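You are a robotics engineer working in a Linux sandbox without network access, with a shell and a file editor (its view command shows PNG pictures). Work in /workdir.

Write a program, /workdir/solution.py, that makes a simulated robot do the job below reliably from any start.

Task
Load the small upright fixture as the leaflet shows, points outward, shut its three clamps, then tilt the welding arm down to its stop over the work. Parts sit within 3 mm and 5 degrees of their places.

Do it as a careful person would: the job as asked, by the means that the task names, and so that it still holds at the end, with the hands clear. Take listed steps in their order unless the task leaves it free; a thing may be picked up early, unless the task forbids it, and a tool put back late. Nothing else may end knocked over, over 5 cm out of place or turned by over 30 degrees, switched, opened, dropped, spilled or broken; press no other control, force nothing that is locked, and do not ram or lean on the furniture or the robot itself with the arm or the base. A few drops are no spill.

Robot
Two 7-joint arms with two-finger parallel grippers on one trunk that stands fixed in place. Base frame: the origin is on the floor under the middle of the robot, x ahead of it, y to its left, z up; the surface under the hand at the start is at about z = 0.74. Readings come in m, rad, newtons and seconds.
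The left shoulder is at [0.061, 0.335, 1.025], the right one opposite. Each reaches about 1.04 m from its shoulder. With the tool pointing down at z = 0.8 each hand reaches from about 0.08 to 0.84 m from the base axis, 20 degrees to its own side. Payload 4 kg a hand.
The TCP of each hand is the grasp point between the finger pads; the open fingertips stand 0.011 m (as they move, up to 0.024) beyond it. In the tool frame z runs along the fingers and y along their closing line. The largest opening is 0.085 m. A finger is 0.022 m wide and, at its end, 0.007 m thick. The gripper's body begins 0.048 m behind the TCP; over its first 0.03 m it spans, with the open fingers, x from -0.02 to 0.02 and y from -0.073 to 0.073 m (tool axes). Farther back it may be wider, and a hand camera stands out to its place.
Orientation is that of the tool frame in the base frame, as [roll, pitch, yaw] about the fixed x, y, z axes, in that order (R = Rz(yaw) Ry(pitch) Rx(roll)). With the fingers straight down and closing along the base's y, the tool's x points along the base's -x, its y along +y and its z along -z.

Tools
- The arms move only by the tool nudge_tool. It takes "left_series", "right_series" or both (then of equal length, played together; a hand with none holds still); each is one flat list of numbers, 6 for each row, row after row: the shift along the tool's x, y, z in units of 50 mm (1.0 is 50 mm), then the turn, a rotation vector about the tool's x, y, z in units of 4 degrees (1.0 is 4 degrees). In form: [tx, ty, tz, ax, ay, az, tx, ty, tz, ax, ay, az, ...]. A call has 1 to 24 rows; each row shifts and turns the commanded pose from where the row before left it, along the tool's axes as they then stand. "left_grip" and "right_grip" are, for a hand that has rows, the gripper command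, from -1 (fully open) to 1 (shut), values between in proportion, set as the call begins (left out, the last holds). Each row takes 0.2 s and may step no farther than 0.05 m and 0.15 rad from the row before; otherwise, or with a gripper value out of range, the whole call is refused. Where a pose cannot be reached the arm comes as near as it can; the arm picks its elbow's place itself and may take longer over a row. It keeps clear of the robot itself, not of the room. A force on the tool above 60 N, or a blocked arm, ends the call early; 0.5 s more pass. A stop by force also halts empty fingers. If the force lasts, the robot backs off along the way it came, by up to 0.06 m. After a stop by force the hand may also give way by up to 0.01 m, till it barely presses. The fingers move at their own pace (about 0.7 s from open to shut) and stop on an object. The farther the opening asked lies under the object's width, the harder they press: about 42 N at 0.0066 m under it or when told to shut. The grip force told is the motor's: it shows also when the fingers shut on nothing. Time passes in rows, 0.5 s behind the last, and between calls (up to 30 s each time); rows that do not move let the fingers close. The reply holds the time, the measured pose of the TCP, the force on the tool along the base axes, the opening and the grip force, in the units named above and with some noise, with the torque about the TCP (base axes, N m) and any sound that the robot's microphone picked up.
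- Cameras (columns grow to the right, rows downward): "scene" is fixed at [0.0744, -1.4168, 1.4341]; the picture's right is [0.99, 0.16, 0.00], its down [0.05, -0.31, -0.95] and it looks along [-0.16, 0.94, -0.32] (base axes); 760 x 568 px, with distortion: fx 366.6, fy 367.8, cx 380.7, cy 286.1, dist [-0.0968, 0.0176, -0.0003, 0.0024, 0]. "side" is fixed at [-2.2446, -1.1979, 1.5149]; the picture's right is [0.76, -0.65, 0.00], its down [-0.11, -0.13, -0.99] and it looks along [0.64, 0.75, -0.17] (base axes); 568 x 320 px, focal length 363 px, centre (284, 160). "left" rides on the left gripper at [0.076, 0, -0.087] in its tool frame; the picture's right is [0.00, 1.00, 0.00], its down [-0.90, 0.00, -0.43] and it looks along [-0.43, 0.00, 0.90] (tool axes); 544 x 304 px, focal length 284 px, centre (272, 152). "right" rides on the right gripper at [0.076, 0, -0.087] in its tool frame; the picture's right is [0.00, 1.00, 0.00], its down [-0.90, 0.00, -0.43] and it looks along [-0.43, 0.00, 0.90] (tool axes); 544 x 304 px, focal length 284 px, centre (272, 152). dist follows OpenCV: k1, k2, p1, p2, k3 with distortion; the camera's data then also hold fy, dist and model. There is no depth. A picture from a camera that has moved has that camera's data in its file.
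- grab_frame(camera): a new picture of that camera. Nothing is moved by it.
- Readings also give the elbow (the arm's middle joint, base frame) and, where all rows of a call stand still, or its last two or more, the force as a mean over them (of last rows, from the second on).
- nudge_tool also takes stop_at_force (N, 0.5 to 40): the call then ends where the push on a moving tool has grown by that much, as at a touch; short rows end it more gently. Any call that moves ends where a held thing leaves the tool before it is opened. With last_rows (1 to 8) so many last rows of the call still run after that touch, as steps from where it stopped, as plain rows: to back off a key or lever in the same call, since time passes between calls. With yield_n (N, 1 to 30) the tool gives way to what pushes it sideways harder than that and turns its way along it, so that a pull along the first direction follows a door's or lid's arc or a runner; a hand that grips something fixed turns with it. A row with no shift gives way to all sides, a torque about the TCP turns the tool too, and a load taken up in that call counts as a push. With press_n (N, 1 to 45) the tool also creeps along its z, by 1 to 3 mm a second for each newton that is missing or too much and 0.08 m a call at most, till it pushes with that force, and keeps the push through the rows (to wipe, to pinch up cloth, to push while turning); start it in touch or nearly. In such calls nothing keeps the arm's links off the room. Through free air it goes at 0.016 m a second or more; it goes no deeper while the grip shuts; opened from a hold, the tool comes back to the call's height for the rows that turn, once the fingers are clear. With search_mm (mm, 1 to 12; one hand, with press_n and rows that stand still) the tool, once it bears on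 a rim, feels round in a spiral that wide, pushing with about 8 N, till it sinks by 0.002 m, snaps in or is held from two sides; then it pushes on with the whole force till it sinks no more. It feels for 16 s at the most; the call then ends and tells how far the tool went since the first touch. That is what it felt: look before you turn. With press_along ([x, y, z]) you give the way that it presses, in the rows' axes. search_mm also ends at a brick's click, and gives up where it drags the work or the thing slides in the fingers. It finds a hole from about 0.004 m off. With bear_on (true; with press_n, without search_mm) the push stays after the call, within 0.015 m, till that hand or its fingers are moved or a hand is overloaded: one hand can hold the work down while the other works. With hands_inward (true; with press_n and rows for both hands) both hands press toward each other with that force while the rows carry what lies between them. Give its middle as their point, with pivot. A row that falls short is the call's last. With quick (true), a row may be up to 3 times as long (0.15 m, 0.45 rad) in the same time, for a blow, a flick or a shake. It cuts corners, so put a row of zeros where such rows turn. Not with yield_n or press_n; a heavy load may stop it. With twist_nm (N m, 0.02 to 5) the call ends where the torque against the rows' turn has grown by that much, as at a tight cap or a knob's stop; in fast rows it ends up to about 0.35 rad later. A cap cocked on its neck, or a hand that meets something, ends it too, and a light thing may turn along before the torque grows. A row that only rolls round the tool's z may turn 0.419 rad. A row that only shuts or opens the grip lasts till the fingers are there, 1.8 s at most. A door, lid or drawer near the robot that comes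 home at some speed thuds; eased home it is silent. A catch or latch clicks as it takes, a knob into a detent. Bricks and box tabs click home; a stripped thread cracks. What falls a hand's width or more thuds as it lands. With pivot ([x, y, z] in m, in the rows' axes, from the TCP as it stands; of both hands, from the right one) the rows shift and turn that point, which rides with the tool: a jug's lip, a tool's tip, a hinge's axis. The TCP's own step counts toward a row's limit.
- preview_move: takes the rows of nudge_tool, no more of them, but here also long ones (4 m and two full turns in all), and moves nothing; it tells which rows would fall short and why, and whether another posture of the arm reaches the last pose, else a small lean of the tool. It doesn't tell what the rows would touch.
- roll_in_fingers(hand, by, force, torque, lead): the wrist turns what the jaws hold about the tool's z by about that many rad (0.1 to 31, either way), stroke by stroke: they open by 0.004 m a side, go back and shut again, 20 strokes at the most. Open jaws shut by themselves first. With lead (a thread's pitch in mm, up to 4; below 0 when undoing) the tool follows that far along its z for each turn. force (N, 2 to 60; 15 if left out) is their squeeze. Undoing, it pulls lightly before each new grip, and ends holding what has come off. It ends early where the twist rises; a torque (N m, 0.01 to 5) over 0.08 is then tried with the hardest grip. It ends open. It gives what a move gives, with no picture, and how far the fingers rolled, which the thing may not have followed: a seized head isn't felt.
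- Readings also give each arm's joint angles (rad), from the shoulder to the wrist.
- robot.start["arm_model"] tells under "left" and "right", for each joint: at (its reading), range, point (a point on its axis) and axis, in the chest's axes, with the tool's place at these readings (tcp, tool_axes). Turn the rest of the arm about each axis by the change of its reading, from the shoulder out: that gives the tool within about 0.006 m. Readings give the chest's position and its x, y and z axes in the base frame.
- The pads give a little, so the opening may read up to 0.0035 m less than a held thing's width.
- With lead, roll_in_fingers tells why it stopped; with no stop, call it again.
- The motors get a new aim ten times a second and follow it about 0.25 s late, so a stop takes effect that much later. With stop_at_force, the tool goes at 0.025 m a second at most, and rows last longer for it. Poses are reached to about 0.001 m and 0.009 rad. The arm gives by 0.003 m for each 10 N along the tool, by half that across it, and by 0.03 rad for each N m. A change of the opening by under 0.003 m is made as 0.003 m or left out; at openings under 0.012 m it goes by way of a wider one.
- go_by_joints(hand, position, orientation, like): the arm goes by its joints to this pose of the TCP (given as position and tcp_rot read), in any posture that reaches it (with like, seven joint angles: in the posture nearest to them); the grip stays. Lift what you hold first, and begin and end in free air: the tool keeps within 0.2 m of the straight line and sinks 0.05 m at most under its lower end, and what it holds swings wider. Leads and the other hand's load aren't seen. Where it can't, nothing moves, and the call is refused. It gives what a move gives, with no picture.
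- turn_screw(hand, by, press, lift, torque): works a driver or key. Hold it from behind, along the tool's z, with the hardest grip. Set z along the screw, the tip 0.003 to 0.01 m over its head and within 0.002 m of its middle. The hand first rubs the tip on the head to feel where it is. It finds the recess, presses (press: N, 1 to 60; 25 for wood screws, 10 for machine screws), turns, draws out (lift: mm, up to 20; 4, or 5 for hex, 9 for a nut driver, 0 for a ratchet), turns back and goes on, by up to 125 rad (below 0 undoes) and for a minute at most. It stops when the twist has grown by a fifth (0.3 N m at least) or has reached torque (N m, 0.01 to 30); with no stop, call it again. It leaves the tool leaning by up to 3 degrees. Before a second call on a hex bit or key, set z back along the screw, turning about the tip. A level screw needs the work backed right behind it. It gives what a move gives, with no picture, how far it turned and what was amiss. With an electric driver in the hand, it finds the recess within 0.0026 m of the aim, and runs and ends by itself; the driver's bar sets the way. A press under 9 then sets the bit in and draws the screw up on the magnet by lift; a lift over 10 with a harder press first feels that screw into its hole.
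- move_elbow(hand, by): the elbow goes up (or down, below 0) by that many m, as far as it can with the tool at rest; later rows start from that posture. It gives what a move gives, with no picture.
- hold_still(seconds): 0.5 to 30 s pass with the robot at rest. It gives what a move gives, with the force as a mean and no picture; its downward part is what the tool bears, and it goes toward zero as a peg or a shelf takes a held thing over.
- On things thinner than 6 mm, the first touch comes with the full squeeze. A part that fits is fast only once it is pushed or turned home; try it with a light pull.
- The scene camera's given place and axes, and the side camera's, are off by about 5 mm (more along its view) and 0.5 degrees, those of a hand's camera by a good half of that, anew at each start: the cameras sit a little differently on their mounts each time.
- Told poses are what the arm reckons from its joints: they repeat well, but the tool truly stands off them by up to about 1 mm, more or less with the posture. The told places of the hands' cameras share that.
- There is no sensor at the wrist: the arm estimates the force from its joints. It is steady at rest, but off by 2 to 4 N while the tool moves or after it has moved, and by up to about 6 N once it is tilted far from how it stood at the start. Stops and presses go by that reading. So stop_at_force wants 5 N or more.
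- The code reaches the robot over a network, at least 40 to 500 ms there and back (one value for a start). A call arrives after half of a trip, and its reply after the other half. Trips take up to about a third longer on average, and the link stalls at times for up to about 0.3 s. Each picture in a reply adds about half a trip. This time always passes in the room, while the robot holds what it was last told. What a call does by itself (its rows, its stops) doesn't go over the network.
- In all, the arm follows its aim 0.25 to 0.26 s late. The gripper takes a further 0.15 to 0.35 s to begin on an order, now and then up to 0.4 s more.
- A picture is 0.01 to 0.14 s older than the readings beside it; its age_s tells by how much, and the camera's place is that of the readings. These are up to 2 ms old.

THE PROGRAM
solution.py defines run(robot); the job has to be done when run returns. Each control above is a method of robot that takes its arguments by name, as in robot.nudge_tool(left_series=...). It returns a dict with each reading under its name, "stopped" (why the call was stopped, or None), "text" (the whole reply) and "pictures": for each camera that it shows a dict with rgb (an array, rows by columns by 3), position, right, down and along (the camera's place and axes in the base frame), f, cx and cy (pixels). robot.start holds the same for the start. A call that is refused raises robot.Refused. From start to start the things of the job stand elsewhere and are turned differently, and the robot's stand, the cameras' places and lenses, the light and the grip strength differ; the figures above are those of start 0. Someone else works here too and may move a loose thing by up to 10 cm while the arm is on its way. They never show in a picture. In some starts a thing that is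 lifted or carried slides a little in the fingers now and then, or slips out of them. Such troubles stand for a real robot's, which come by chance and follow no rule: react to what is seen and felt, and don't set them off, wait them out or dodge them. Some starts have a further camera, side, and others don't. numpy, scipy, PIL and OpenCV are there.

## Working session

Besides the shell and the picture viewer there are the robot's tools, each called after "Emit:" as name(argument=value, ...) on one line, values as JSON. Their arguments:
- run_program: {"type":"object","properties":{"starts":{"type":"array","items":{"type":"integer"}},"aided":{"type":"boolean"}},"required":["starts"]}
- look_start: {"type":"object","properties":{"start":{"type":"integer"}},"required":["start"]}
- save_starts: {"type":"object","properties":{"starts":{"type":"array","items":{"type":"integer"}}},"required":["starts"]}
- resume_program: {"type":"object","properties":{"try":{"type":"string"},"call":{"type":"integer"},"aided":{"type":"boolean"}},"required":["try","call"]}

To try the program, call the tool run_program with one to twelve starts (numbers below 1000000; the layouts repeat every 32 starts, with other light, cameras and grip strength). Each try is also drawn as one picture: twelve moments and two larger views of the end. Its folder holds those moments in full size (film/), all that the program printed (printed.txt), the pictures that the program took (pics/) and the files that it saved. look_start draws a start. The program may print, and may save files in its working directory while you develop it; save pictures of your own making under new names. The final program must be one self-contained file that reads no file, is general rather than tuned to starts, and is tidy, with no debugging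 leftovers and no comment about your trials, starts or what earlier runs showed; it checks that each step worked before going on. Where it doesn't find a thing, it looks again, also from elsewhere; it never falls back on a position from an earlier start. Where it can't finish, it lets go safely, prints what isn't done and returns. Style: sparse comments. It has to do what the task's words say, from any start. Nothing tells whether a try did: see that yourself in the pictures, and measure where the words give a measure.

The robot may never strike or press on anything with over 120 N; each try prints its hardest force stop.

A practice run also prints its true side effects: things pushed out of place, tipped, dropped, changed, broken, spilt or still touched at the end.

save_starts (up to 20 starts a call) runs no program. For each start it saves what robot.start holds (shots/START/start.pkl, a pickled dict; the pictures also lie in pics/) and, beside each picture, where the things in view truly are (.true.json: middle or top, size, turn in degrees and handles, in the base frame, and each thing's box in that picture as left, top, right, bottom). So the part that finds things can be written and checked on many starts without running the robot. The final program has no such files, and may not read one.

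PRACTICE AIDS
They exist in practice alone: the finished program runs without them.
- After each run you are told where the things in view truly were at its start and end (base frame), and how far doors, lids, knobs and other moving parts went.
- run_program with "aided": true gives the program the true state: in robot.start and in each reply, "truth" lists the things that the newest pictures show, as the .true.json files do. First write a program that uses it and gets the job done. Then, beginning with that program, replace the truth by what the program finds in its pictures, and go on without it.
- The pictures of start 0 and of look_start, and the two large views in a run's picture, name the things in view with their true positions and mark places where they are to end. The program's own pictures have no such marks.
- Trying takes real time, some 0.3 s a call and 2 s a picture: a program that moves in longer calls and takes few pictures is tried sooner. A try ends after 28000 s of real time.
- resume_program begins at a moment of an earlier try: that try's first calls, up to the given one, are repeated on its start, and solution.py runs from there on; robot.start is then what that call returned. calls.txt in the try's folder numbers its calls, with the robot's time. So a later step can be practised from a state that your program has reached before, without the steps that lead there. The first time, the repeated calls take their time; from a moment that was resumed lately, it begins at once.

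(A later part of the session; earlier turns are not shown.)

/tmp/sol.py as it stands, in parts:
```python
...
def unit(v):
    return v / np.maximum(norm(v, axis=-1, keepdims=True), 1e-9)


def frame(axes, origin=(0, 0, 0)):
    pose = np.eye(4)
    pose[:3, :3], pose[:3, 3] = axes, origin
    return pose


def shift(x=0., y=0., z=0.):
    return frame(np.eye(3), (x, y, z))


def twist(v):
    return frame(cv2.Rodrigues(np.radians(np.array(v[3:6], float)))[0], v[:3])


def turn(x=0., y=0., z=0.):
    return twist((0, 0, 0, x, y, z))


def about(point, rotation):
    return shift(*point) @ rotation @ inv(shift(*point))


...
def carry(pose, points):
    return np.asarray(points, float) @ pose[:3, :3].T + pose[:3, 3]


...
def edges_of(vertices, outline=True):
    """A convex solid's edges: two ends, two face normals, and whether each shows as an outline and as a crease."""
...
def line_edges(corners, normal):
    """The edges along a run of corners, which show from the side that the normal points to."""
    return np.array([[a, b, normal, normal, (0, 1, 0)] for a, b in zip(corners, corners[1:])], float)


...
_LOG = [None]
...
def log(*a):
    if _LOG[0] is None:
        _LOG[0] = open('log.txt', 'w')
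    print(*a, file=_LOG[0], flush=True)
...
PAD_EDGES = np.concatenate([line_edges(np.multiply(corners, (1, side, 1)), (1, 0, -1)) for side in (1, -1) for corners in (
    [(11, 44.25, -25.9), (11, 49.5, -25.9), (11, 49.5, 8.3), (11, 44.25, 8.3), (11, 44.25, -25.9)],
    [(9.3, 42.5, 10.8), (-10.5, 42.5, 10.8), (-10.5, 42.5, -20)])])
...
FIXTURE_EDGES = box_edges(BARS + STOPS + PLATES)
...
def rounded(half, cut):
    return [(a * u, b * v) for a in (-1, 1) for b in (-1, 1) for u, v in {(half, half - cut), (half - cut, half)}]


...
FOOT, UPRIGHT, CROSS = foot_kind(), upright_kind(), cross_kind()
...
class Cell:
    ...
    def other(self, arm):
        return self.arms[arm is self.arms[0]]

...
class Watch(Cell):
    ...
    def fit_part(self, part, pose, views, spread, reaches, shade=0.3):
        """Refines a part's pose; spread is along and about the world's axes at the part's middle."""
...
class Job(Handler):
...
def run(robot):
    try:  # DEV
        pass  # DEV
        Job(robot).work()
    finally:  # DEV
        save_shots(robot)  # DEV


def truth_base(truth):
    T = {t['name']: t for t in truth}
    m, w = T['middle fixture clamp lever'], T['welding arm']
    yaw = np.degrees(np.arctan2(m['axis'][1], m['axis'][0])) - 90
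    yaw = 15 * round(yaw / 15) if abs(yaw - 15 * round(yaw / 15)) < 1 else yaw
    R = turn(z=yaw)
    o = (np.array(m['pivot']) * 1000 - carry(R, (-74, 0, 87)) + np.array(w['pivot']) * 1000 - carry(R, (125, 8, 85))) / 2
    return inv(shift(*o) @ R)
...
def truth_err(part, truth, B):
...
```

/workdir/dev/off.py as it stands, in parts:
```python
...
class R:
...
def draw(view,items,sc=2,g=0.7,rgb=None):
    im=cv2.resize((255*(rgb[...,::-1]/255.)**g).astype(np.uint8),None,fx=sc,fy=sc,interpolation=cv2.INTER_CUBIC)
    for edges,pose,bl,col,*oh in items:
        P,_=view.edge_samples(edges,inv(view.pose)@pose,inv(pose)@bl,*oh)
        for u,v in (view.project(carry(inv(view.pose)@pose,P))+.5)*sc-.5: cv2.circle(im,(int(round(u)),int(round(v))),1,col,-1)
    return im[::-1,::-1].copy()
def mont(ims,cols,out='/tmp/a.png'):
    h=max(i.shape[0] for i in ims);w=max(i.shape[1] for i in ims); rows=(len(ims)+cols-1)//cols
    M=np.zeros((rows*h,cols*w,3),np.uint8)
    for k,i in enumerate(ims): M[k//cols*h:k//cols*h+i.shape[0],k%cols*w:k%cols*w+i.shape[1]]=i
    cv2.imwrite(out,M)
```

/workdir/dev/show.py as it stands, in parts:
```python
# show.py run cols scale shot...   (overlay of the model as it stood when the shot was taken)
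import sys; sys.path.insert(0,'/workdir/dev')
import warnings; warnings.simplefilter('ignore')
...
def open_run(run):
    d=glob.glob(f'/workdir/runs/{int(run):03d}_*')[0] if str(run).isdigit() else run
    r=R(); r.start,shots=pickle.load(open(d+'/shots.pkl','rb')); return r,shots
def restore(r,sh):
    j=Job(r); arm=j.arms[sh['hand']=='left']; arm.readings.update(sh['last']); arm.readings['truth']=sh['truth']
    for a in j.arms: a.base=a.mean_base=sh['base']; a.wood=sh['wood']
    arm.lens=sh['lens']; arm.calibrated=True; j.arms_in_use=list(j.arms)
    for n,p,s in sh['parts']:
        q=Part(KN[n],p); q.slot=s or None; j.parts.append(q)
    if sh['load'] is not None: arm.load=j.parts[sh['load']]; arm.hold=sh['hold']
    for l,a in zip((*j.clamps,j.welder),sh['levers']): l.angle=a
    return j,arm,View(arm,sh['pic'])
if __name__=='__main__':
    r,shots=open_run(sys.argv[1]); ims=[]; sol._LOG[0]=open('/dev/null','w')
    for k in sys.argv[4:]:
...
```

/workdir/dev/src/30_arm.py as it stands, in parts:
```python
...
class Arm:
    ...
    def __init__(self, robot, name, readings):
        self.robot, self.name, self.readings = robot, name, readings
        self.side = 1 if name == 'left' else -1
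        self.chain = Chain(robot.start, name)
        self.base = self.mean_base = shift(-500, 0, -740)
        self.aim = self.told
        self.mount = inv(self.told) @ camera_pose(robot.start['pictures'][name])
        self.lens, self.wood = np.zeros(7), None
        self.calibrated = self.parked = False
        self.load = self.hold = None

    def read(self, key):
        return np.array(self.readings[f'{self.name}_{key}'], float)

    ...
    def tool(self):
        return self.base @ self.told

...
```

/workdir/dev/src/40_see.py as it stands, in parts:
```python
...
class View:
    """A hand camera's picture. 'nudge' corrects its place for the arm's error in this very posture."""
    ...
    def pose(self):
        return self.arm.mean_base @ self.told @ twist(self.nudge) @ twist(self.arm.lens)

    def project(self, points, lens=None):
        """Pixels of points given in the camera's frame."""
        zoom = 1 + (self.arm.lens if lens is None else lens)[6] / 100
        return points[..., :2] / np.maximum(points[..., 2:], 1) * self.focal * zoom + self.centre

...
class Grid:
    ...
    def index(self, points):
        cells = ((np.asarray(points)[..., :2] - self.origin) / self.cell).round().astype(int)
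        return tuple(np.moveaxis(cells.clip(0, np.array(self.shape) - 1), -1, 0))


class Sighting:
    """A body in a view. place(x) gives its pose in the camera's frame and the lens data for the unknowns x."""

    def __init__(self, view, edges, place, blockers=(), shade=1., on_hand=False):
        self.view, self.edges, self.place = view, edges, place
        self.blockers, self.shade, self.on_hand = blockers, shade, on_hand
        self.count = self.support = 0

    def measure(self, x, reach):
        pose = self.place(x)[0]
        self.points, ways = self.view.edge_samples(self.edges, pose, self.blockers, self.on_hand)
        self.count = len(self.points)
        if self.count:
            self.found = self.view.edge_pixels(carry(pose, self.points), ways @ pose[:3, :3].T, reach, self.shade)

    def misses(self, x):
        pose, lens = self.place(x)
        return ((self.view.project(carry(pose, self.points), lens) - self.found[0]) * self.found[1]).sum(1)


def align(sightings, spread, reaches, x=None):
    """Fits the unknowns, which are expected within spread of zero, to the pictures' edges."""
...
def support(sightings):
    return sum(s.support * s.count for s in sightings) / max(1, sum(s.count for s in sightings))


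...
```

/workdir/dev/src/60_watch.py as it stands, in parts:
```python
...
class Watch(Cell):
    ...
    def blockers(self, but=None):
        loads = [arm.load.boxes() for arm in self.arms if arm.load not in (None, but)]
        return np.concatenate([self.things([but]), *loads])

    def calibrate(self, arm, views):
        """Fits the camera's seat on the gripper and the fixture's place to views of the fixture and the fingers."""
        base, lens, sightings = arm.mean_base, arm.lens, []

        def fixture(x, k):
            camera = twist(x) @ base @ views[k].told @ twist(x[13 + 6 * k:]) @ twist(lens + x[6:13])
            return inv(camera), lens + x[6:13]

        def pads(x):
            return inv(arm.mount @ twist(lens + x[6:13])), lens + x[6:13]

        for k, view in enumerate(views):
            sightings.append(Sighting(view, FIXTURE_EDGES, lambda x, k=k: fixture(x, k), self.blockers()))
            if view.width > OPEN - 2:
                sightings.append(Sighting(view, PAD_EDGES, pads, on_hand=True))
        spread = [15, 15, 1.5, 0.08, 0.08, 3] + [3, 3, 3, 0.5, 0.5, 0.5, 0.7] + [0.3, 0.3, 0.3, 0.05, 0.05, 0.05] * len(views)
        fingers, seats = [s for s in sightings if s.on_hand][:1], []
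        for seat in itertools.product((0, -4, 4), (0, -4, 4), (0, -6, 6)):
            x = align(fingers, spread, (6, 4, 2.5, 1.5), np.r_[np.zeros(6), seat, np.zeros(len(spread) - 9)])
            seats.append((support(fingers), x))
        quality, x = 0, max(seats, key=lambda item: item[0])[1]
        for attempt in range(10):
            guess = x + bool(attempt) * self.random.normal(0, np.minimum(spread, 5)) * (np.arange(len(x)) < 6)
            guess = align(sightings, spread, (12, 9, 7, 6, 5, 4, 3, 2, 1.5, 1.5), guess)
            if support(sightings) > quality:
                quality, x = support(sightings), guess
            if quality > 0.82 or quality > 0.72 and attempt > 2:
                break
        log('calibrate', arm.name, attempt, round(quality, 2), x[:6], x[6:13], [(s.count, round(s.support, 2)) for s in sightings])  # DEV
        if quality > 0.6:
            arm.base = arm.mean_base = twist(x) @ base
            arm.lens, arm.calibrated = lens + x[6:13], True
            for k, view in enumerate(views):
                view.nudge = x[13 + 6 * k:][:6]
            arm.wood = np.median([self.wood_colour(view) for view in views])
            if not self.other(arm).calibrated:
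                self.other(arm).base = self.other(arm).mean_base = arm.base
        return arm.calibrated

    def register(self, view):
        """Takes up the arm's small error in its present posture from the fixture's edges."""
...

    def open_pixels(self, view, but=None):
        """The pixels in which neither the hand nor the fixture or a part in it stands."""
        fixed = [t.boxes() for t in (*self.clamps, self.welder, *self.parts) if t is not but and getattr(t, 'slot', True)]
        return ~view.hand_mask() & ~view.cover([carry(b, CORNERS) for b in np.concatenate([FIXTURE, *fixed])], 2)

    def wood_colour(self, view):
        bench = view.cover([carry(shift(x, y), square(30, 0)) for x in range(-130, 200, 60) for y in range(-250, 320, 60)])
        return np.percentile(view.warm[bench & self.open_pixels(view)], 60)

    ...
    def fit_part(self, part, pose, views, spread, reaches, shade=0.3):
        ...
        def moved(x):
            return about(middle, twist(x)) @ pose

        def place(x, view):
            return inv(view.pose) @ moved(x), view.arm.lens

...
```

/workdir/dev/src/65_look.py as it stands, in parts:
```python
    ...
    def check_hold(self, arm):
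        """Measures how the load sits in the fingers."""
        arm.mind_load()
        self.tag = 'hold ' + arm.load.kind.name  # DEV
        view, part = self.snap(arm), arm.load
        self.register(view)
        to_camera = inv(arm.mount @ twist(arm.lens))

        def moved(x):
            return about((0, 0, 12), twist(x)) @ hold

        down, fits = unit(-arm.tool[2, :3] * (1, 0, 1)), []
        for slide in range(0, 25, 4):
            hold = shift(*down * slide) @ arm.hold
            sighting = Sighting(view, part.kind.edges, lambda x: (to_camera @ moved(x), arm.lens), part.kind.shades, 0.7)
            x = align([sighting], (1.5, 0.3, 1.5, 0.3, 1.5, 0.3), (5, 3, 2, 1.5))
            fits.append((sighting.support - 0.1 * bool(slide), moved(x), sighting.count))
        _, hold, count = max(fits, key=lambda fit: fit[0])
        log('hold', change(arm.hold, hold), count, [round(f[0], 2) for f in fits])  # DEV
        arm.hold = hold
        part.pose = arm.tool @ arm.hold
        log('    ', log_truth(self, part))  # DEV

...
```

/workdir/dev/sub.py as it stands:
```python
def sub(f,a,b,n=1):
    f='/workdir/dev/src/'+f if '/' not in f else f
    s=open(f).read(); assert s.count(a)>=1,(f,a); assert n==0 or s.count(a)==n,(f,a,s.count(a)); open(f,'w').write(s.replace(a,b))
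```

```bash
cd /workdir; python - <<'E'
import sys; sys.path.insert(0,'dev')
from sub import sub
sub('30_arm.py','np.zeros(7), None','np.eye(4), None')
sub('40_see.py','@ twist(self.arm.lens)','@ self.arm.lens')
sub('40_see.py','''    def project(self, points, lens=None):
        """Pixels of points given in the camera's frame."""
        zoom = 1 + (self.arm.lens if lens is None else lens)[6] / 100
        return points[..., :2] / np.maximum(points[..., 2:], 1) * self.focal * zoom + self.centre''','''    def project(self, points):
        """Pixels of points given in the camera's frame."""
        return points[..., :2] / np.maximum(points[..., 2:], 1) * self.focal + self.centre''')
sub('40_see.py',"gives its pose in the camera's frame and the lens data for the unknowns x","gives its pose in the camera's frame for the unknowns x")
sub('40_see.py','pose = self.place(x)[0]','pose = self.place(x)')
sub('40_see.py','''        pose, lens = self.place(x)
        return ((self.view.project(carry(pose, self.points), lens) - ''','''        return ((self.view.project(carry(self.place(x), self.points)) - ''')
s=open('dev/src/60_watch.py').read()
a=s.index('    def calibrate('); b=s.index('    def open_pixels')
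s=s[:a]+'''    def calibrate(self, arm, views):
        """Fits the fixture's place and the camera's seat on the gripper to views of the fixture and the fingers."""
        def fixture(x, k):
            return inv(twist(x) @ arm.mean_base @ views[k].told @ twist(x[12 + 6 * k:]) @ twist(x[6:]))

        fingers = [Sighting(view, PAD_EDGES, lambda x: inv(arm.mount @ twist(x[6:])), on_hand=True) for view in views]
        sightings = fingers + [Sighting(view, FIXTURE_EDGES, lambda x, k=k: fixture(x, k), self.blockers())
                               for k, view in enumerate(views)]
        spread = np.r_[15, 15, 1.5, 0.08, 0.08, 3, 3, 3, 5, 0.4, 0.4, 0.4, (0.3, 0.3, 0.3, 0.05, 0.05, 0.05) * len(views)]
        seats = []
        for seat in itertools.product((0, -4, 4), (0, -4, 4), (0, -6, 6, -12, 12)):
            x = align(fingers[:1], spread[:12], (6, 4, 2.5, 1.5), np.r_[np.zeros(6), seat, 0, 0, 0])
            seats.append((fingers[0].support, np.pad(x, (0, 6 * len(views)))))
        quality, x = 0, max(seats, key=lambda item: item[0])[1]
        for attempt in range(10):
            guess = x + bool(attempt) * self.random.normal(0, np.minimum(spread, 5)) * (np.arange(len(x)) < 6)
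            guess = align(sightings, spread, (12, 9, 7, 6, 5, 4, 3, 2, 1.5, 1.5), guess)
            if support(sightings) > quality:
                quality, x = support(sightings), guess
            if quality > 0.82 or quality > 0.72 and attempt > 2:
                break
        log('calibrate', arm.name, attempt, round(quality, 2), x[:6], x[6:12], [(s.count, round(s.support, 2)) for s in sightings])  # DEV
        if quality > 0.6:
            arm.base = arm.mean_base = twist(x) @ arm.mean_base
            arm.lens, arm.calibrated = twist(x[6:]), True
            for k, view in enumerate(views):
                view.nudge = x[12 + 6 * k:][:6]
            arm.wood = np.median([self.wood_colour(view) for view in views])
            if not self.other(arm).calibrated:
                self.other(arm).base = self.other(arm).mean_base = arm.base

    def register(self, view):
        """Takes up the arm's small error in its present posture from the fixture's edges."""
        arm = view.arm
        sighting = Sighting(view, FIXTURE_EDGES, lambda x: inv(arm.mean_base @ view.told @ twist(x) @ arm.lens), self.blockers())
        x = align([sighting], (0.8, 0.8, 0.8, 0.12, 0.12, 0.12), (3, 2, 1.5))
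        log('register', x, sighting.count, round(sighting.support, 2))  # DEV
        if sighting.count > 40 and sighting.support > 0.35:
            view.nudge = x
        arm.base = arm.mean_base @ view.told @ twist(view.nudge) @ inv(view.told)

'''+s[b:]
s=s.replace('return inv(view.pose) @ moved(x), view.arm.lens','return inv(view.pose) @ moved(x)')
open('dev/src/60_watch.py','w').write(s)
sub('65_look.py','inv(arm.mount @ twist(arm.lens))','inv(arm.mount @ arm.lens)')
sub('65_look.py','lambda x: (to_camera @ moved(x), arm.lens)','lambda x: to_camera @ moved(x)')
s=open('dev/show.py').read()
s=s.replace("r=R(); r.start,shots=pickle.load(open(d+'/shots.pkl','rb')); return r,shots","""r=R(); r.start,shots=pickle.load(open(d+'/shots.pkl','rb'))
    if shots[0]['lens'].shape!=(4,4):
        keep=sol._LOG[0]; sol._LOG[0]=open('/dev/null','w')
        for hand in ('left','right'):
            j=Job(r); arm=j.arms[hand=='left']
            for a in j.arms: a.base=a.mean_base=shots[-1]['base']
            j.calibrate(arm,[View(arm,r.start['pictures'][hand])]+[View(arm,s['pic']) for s in shots[:4] if s['hand']==hand])
            for s in shots:
                if s['hand']==hand: s['lens']=arm.lens; s['base_']=arm.mean_base
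        for s in shots: s['base']=s['base_']
        sol._LOG[0]=keep; pickle.dump((r.start,shots),open(d+'/shots.pkl','wb'))
    return r,shots""")
open('dev/show.py','w').write(s)
E
for s in runs/010_start* runs/009_start17; do python dev/show.py $s 1 1 0; done
for s in 12 15; do grep -E "^   shot" runs/010_start$s/log.txt | head -48 | sed 's/   shot //' | tr '\n' ';'; echo; done
cat > dev/zoom.py <<'E'
# zoom.py scale cols run:shot:x0,x1,y0,y1[:p] ...   crop given in the upside-down picture
import sys; sys.path.insert(0,'/workdir/dev')
from show import *
sc=int(sys.argv[1]); ims=[]; sol._LOG[0]=open('/dev/null','w')
for a in sys.argv[3:]:
    run,k,c,*p=a.split(':'); r,shots=open_run(glob.glob('/workdir/runs/'+run.replace('s','_start'))[0]); sh=shots[int(k)]; j,arm,v=restore(r,sh); j.register(v)
    if arm.load: arm.load.pose=arm.tool@arm.hold
    items=[] if p else [(q.kind.edges,q.pose,j.blockers(q),(0,255,0)) for q in j.parts]
    x0,x1,y0,y1=[int(t)*sc for t in c.split(',')]
    ims.append(draw(v,items,sc,rgb=sh['pic']['rgb'])[y0:y1,x0:x1])
mont(ims,int(sys.argv[2]))
E
python dev/zoom.py 4 4 010s5:24:215,330,0,210:p 010s5:25:215,330,0,210:p 010s12:28:215,330,0,210:p 010s12:29:215,330,0,210:p
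```

```text
0 ;1 ;2 ;3 ;4 inspect foot;5 confirm foot;6 hold foot;7 hold foot;8 hold foot;9 hold foot;10 settle foot;11 inspect foot;12 confirm foot;13 hold foot;14 hold foot;15 hold foot;16 hold foot;17 settle foot;18 inspect upright;19 confirm upright;20 search;21 search;22 inspect upright;23 confirm upright;24 hold upright;25 hold upright;26 settle upright;27 inspect upright;28 confirm upright;29 hold upright;30 hold upright;31 hold upright;32 settle upright;33 inspect upright;34 confirm upright;35 hold upright;36 inspect upright;37 confirm upright;38 hold upright;39 hold upright;40 settle upright;41 inspect upright;42 confirm upright;43 hold upright;44 hold upright;45 hold upright;46 hold upright;47 hold upright;
0 ;1 ;2 ;3 ;4 inspect foot;5 confirm foot;6 hold foot;7 hold foot;8 hold foot;9 settle foot;10 inspect foot;11 confirm foot;12 hold foot;13 hold foot;14 hold foot;15 settle foot;16 inspect upright;17 confirm upright;18 search;19 inspect upright;20 confirm upright;21 hold upright;22 hold upright;23 settle upright;24 inspect upright;25 confirm upright;26 hold upright;27 hold upright;28 hold upright;29 hold upright;30 hold upright;31 hold upright;32 hold upright;33 hold upright;34 hold upright;35 hold upright;36 hold upright;37 hold upright;38 hold upright;39 hold upright;40 hold upright;41 hold upright;42 hold upright;43 settle upright;44 inspect cross tube;45 confirm cross tube;46 hold cross tube;47 hold cross tube;
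```

View /tmp/a.png

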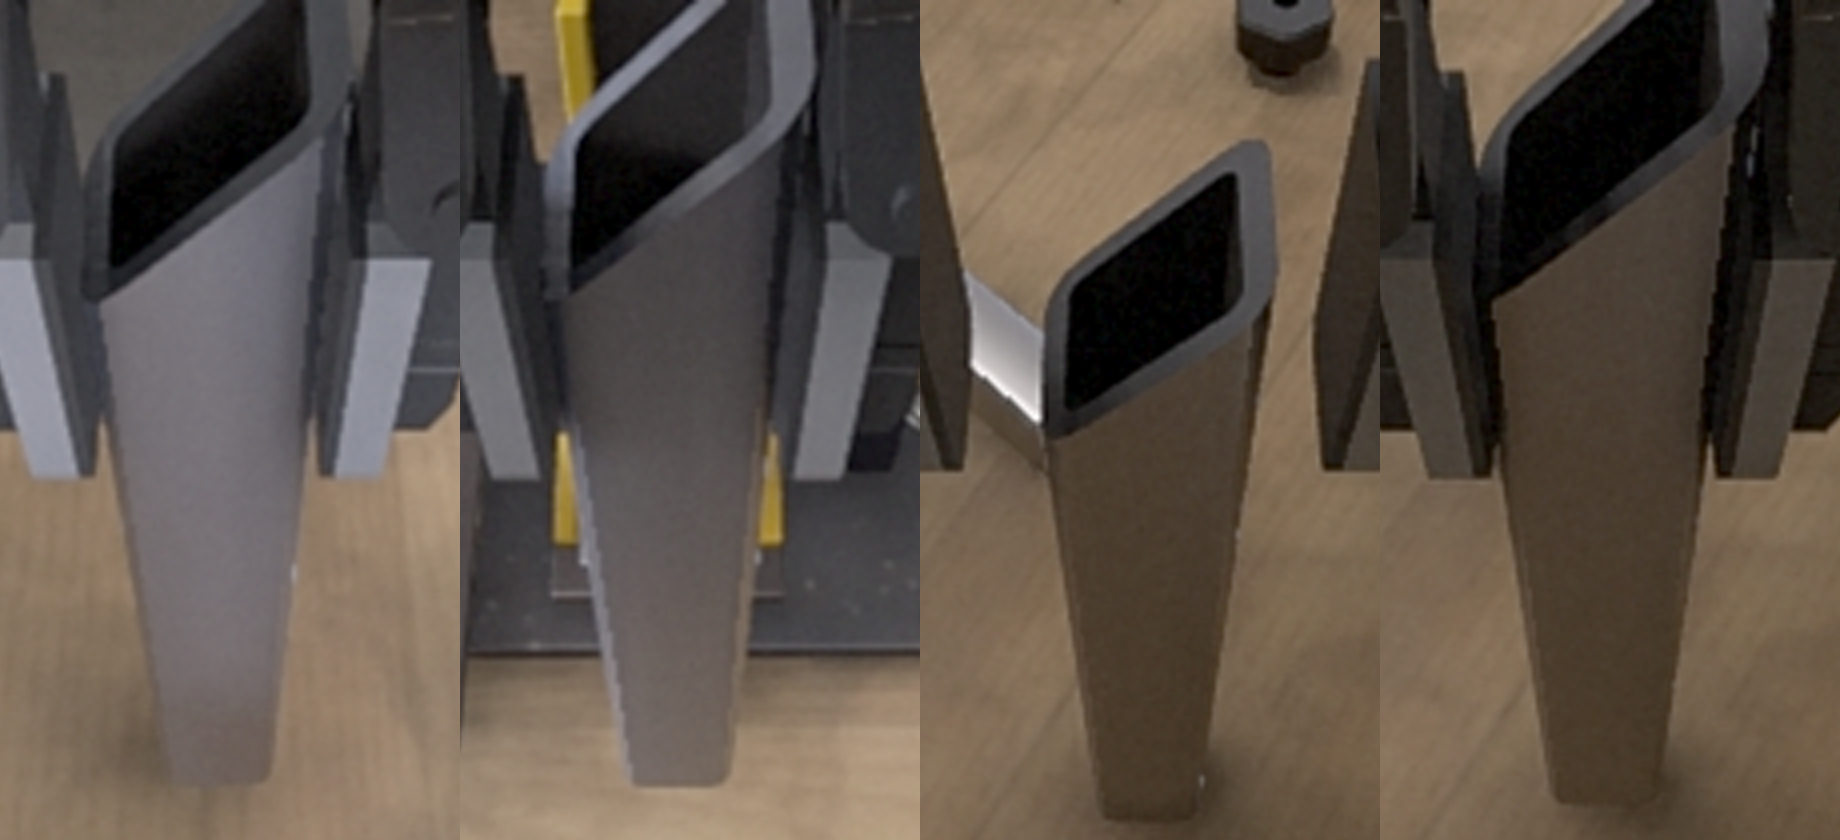

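```bash
cd /workdir; python dev/zoom.py 3 6 010s12:18:220,330,0,304:p 010s12:18:220,330,0,304 010s12:19:220,330,0,304:p 010s12:19:220,330,0,304 010s15:17:220,330,0,304:p 010s15:17:220,330,0,304
```

```text
(no output)
```

View /tmp/a.png

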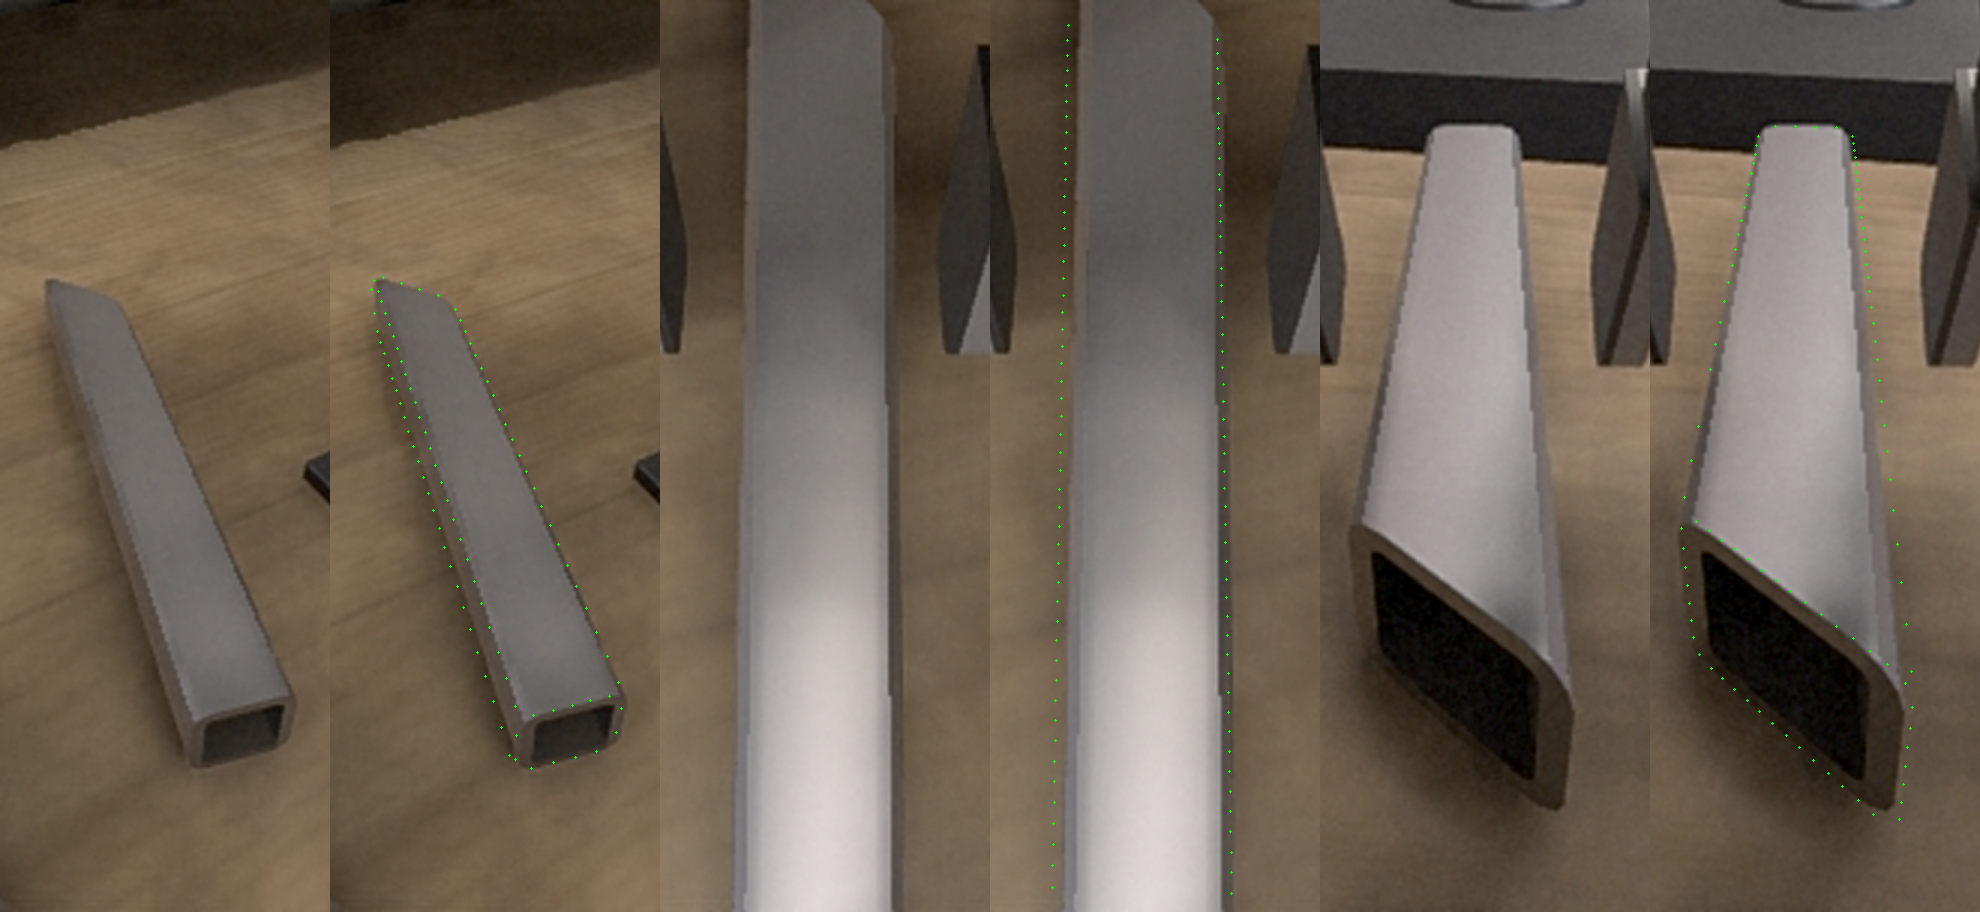

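```bash
cd /workdir; cat > dev/ttube.py <<'E'
import sys; sys.path.insert(0,'/workdir/dev')
from show import *
sol._LOG[0]=open('/dev/null','w')
def tube_edges(half,flat,bore,low,high,slope,cut,outline=True,borders=True,bores=True):
    def at(x,y,end): return (x,y,high+slope*y if end else low)
    solid=[at(x,y,e) for x,y in rounded(half,cut) for e in (0,1)]
    E=edges_of(solid); long=norm(E[:,0]-E[:,1],axis=1)>50
    out=[E[~long]]+[E[long]]*outline
    for a in (0,90,180,270):
        R=turn(z=a)[:2,:2]
        for s in (-1,1):
            if borders: out.append(line_edges([at(*R@(half,s*flat),e) for e in (0,1)],(*R@(1,0),0)))
    for e,n in ((0,(0,0,-1)),(1,unit(np.array((0,-slope,1.))))):
        if bores: out.append(line_edges([at(x*bore,y*bore,e) for x,y in ((1,1),(-1,1),(-1,-1),(1,-1),(1,1))],n))
    return np.concatenate(out)
def true_pose(r,sh,part):
    B=truth_base(r.start['truth']); e=truth_err(part,sh['truth'],B)
    P=shift(*-e[:3])@part.pose; P=about(carry(P,part.kind.middle),turn(z=-e[3]))@P
    lying=abs(P[2,2])<0.5 or part.kind is CROSS
    R=P[:3,:3].copy(); k=np.abs(R[2]).argmax(); ax=R[:,k]*np.sign(R[2,k])
    P=about(carry(P,part.kind.middle),turn(*np.degrees(np.cross(ax,(0,0,1)))))@P
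    P[2,3]-=carry(P,part.kind.points)[:,2].min()
    return P,lying,e
def cases(tags=('inspect','confirm')):
    for run in sorted(glob.glob('/workdir/runs/01*')):
        r,shots=open_run(run)
        for k,sh in enumerate(shots):
            w=sh['tag'].split(' ',1)
            if w[0] in tags and w[1] in('upright','cross tube'):
                j,arm,v=restore(r,sh); j.register(v); c=[p for p in j.parts if p.kind.name==w[1] and not p.slot]
                def off(p): q=carry(inv(v.pose),p.middle); return norm(q[:2])+0.2*abs(q[2])
                part=min(c,key=off); P,lying,e=true_pose(r,sh,part)
                if norm(e[:3])<12: yield run[-7:]+':%d'%k,w[0],j,arm,v,part,P,lying
if __name__=='__main__':
    C=list(cases()); old=UPRIGHT.edges
    V=dict(old=old,bore=tube_edges(12.5,10.6,10.5,0,172.5,1,1.6,True,False),both=tube_edges(12.5,10.6,10.5,0,172.5,1,1.6),border=tube_edges(12.5,10.6,10.5,0,172.5,1,1.6,False))
    print(list(V))
    for name,tag,j,arm,v,part,P,lying in C:
        if part.kind is not UPRIGHT: continue
        row=[]
        for E in V.values():
            UPRIGHT.edges=E; rng=np.random.default_rng(0); R=[]
            for t in range(4):
                P0=about(carry(P,UPRIGHT.middle),twist(np.r_[rng.normal(0,1.2,2),0,0,0,rng.normal(0,0.6)]))@P
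                pose,sup,n=j.fit_part(part,P0,[v],(3,3,0.3,0.3,0.3,2),(6,4,2.5,1.5),0.5); R.append(np.r_[carry(inv(P)@pose,UPRIGHT.middle)-UPRIGHT.middle,sup])
            R=np.array(R); row.append('%4.1f %4.1f %4.1f s%.1f %.2f'%(*R[:,:3].mean(0),norm(R[:,:3].std(0)),R[:,3].min()))
        print(name.ljust(11),tag[:4],'LS'[not lying],' | '.join(row))
E
python dev/ttube.py
```

```text
['old', 'bore', 'both', 'border']
start12:18  insp L  0.1  1.2 -0.0 s0.0 0.58 | -0.0  2.2 -0.3 s0.2 0.61 |  0.1  0.6 -0.3 s0.1 0.67 |  0.1  0.3 -0.4 s0.1 0.69
start12:19  conf L  0.1  0.2  0.1 s1.2 0.32 |  0.1  0.2  0.1 s1.2 0.32 | -0.0  0.7  0.1 s0.9 0.49 | -0.2  1.0  0.1 s0.9 0.63
start12:22  insp L  0.0  0.8 -0.0 s0.0 0.77 |  0.0  0.9  0.1 s0.4 0.69 |  0.1  0.5  0.1 s0.0 0.67 |  0.1  0.6  0.1 s0.0 0.66
start12:23  conf L  0.1  0.0  0.1 s1.2 0.50 |  0.1  0.0  0.1 s1.2 0.50 |  0.1  0.5  0.1 s1.2 0.42 | -0.1  0.9  0.1 s1.2 0.56
start12:27  insp S  1.0  0.1 -0.0 s0.0 0.76 | -0.3  0.1 -0.0 s0.5 0.35 | -0.1  0.0 -0.0 s0.6 0.48 |  0.7  0.0 -0.0 s0.7 0.50
start12:28  conf S -0.5  0.3 -0.1 s1.4 0.62 | -0.1  0.3 -0.1 s0.6 0.45 |  0.2  0.2  0.0 s0.7 0.42 |  0.3  0.2  0.0 s0.9 0.44
start12:33  insp L  0.1  1.2 -0.0 s0.0 0.59 | -0.0  2.3 -0.3 s0.1 0.59 |  0.1  0.9 -0.4 s0.1 0.40 |  0.1  0.3 -0.5 s0.1 0.70
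start12:34  conf L  0.1  0.1  0.1 s1.1 0.35 |  0.1  0.1  0.1 s1.1 0.35 | -0.1  0.8  0.1 s0.9 0.49 | -0.2  1.0  0.1 s0.9 0.61
start12:36  insp L  0.1  1.3  0.4 s0.0 0.58 | -0.0  2.5 -0.0 s0.1 0.60 |  0.1  1.2  0.0 s0.1 0.41 |  0.1  0.7  0.2 s0.1 0.74
start12:37  conf L  0.1  0.3  0.1 s1.2 0.29 |  0.1  0.3  0.1 s1.2 0.29 | -0.1  0.8  0.1 s0.9 0.50 | -0.2  1.1  0.1 s0.9 0.66
start12:41  insp S -0.2  0.5 -0.0 s0.0 0.90 |  0.8  0.5 -0.0 s0.1 0.65 |  0.5  0.4 -0.0 s0.1 0.56 | -0.1  0.1 -0.0 s0.6 0.44
start12:42  conf S  1.4  1.0 -0.1 s1.4 0.52 |  0.8  0.8 -0.1 s0.5 0.48 |  0.5  0.7  0.0 s0.5 0.32 |  0.3  0.6  0.0 s0.9 0.44
start15:16  insp L  0.0 -1.3 -0.3 s0.2 0.50 |  0.0  2.1  2.6 s0.1 0.54 |  0.1 -0.0  0.7 s0.1 0.64 |  0.1 -0.1  0.7 s0.1 0.77
start15:17  conf L  0.1 -0.5  0.7 s0.0 0.60 |  0.1 -0.5 -0.1 s0.5 0.42 |  0.1 -0.6 -0.4 s0.6 0.55 | -0.0 -0.3 -0.0 s0.8 0.54
start15:19  insp L  0.1  1.0  0.8 s0.1 0.60 |  0.0 -0.8 -0.1 s0.1 0.54 |  0.1  0.1  0.8 s0.0 0.46 |  0.1  0.2  0.9 s0.0 0.51
start15:20  conf L  0.1 -0.0  0.6 s0.0 0.62 |  0.0 -0.1 -0.0 s0.0 0.57 | -0.2  1.2  1.6 s0.4 0.54 | -0.2  1.4  2.1 s0.0 0.74
start15:24  insp S -0.6  0.4 -0.0 s1.7 0.77 | -0.0  0.5 -0.0 s0.2 0.59 |  0.5  0.3 -0.0 s0.3 0.64 |  0.9  0.8 -0.0 s0.9 0.45
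start15:25  conf S -0.2  0.2 -0.1 s0.0 0.70 | -0.3  0.3 -0.1 s0.1 0.49 | -0.3  0.4 -0.0 s0.5 0.43 | -0.3  0.6  0.0 s0.7 0.49
_start5:17  insp L  0.1 -0.0 -0.6 s0.4 0.53 |  0.1 -0.0 -1.0 s0.4 0.60 |  0.0  0.2 -1.0 s0.3 0.57 | -0.0  0.8 -1.0 s0.1 0.68
_start5:18  conf L  0.1 -0.0  0.1 s1.6 0.60 |  0.1 -0.0  0.1 s1.6 0.60 | -0.0  0.1  0.1 s1.1 0.51 | -0.2  0.6  0.1 s1.1 0.57
_start5:22  insp S -0.5 -0.6 -0.0 s1.6 0.71 | -1.3 -0.2  0.0 s0.7 0.39 | -0.9 -0.2  0.0 s1.1 0.42 | -0.9 -0.1  0.0 s1.1 0.42
_start5:23  conf S  0.3 -0.9 -0.0 s1.7 0.53 | -0.0 -0.4 -0.1 s0.5 0.33 |  0.2  0.0 -0.0 s0.8 0.31 |  0.4  0.5 -0.0 s0.9 0.34
_start5:29  insp L  0.1 -0.5  0.3 s0.0 0.61 |  0.1 -0.4  0.4 s0.2 0.52 |  0.1 -1.4  0.4 s0.0 0.74 |  0.1 -1.4  0.4 s0.0 0.84
_start5:30  conf L  0.1 -0.5  0.1 s1.1 0.49 |  0.1 -0.5  0.1 s1.1 0.49 |  0.1  0.0  0.1 s1.2 0.36 | -0.2  0.8  0.1 s1.1 0.54
_start5:34  insp S  0.1  0.6 -0.0 s0.1 0.89 | -0.6  0.6 -0.0 s0.2 0.68 | -0.4  0.7 -0.0 s0.2 0.58 | -0.0  0.5  0.0 s1.0 0.48
_start5:35  conf S -2.4  0.7 -0.1 s0.0 0.61 | -0.5  0.6 -0.1 s0.4 0.37 | -0.2  0.6 -0.0 s0.5 0.36 |  0.1  0.7 -0.0 s1.1 0.32
```

```bash
cd /workdir; cat > dev/ttube2.py <<'E'
from ttube import *
C=[c for c in cases() if c[5].kind is UPRIGHT]
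def score(E,sel):
    UPRIGHT.edges=E; out=[]
    for name,tag,j,arm,v,part,P,lying in C:
        if not sel(tag,lying): continue
        best=0
        for d in ((0,0),(1.2,0),(-1.2,0),(0,1.2),(0,-1.2)):
            pose,sup,n=j.fit_part(part,shift(*d)@P,[v],(3,3,0.3,0.3,0.3,2),(3,2,1.5),0.6); best=max(best,sup)
        out.append(best)
    return np.mean(out)
def ends(E): return E[norm(E[:,0]-E[:,1],axis=1)<50]
for bore in (9.4,9.7,10,10.3,10.6): print('bore',bore,[round(score(ends(tube_edges(12.5,10.6,bore,0,h,1,1.6)),lambda t,l:not l),2) for h in (171.5,172,172.5,173)],flush=True)
for flat in (9.7,10,10.3,10.6,10.9,11.2): print('flat',flat,round(score(tube_edges(12.5,flat,10,0,172.5,1,1.6,False),lambda t,l:l),2),flush=True)
E
cd dev; python ttube2.py
```

```text
bore 9.4 [0.96, 0.95, 0.93, 0.9]
bore 9.7 [0.83, 0.81, 0.78, 0.75]
bore 10 [0.64, 0.61, 0.6, 0.58]
bore 10.3 [0.55, 0.54, 0.54, 0.54]
bore 10.6 [0.55, 0.55, 0.55, 0.53]
flat 9.7 0.72
flat 10 0.84
flat 10.3 0.78
flat 10.6 0.74
flat 10.9 0.86
flat 11.2 0.79
```

```bash
cd /workdir/dev; sed -i '/^for bore/d;/^for flat/d' ttube2.py; cat >> ttube2.py <<'E'
if __name__=='__main__':
    for bore in (9.1,9.3,9.5): print('bore',bore,[round(score(ends(tube_edges(12.5,10.6,bore,0,h,1,1.6)),lambda t,l:not l),3) for h in (170.5,171,171.5,172)],flush=True)
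    for cut in (1.2,1.6,2,2.4): print('cut',cut,[round(score(tube_edges(12.5,10.6,9.4,0,171.5,s,cut,True,False),lambda t,l:not l),3) for s in (0.95,1,1.05)],flush=True)
    for flat in (9.9,10.1,10.5,10.7,10.8,10.9,11,11.1):
        E=tube_edges(12.5,flat,9.4,0,171.5,1,1.6,False)
        print('flat',flat,[round(score(E,lambda t,l:l and t==tag),2) for tag in ('inspect','confirm')],flush=True)
E
python ttube2.py
```

```text
bore 9.1 [0.958, 0.97, 0.972, 0.962]
bore 9.3 [0.975, 0.985, 0.977, 0.963]
bore 9.5 [0.949, 0.959, 0.946, 0.925]
cut 1.2 [0.791, 0.812, 0.814]
cut 1.6 [0.818, 0.844, 0.838]
cut 2 [0.842, 0.87, 0.859]
cut 2.4 [0.875, 0.896, 0.879]
flat 9.9 [0.85, 0.88]
flat 10.1 [0.85, 0.88]
flat 10.5 [0.79, 0.6]
flat 10.7 [0.75, 0.87]
flat 10.8 [0.78, 0.94]
flat 10.9 [0.78, 0.94]
flat 11 [0.77, 0.94]
flat 11.1 [0.77, 0.92]
```

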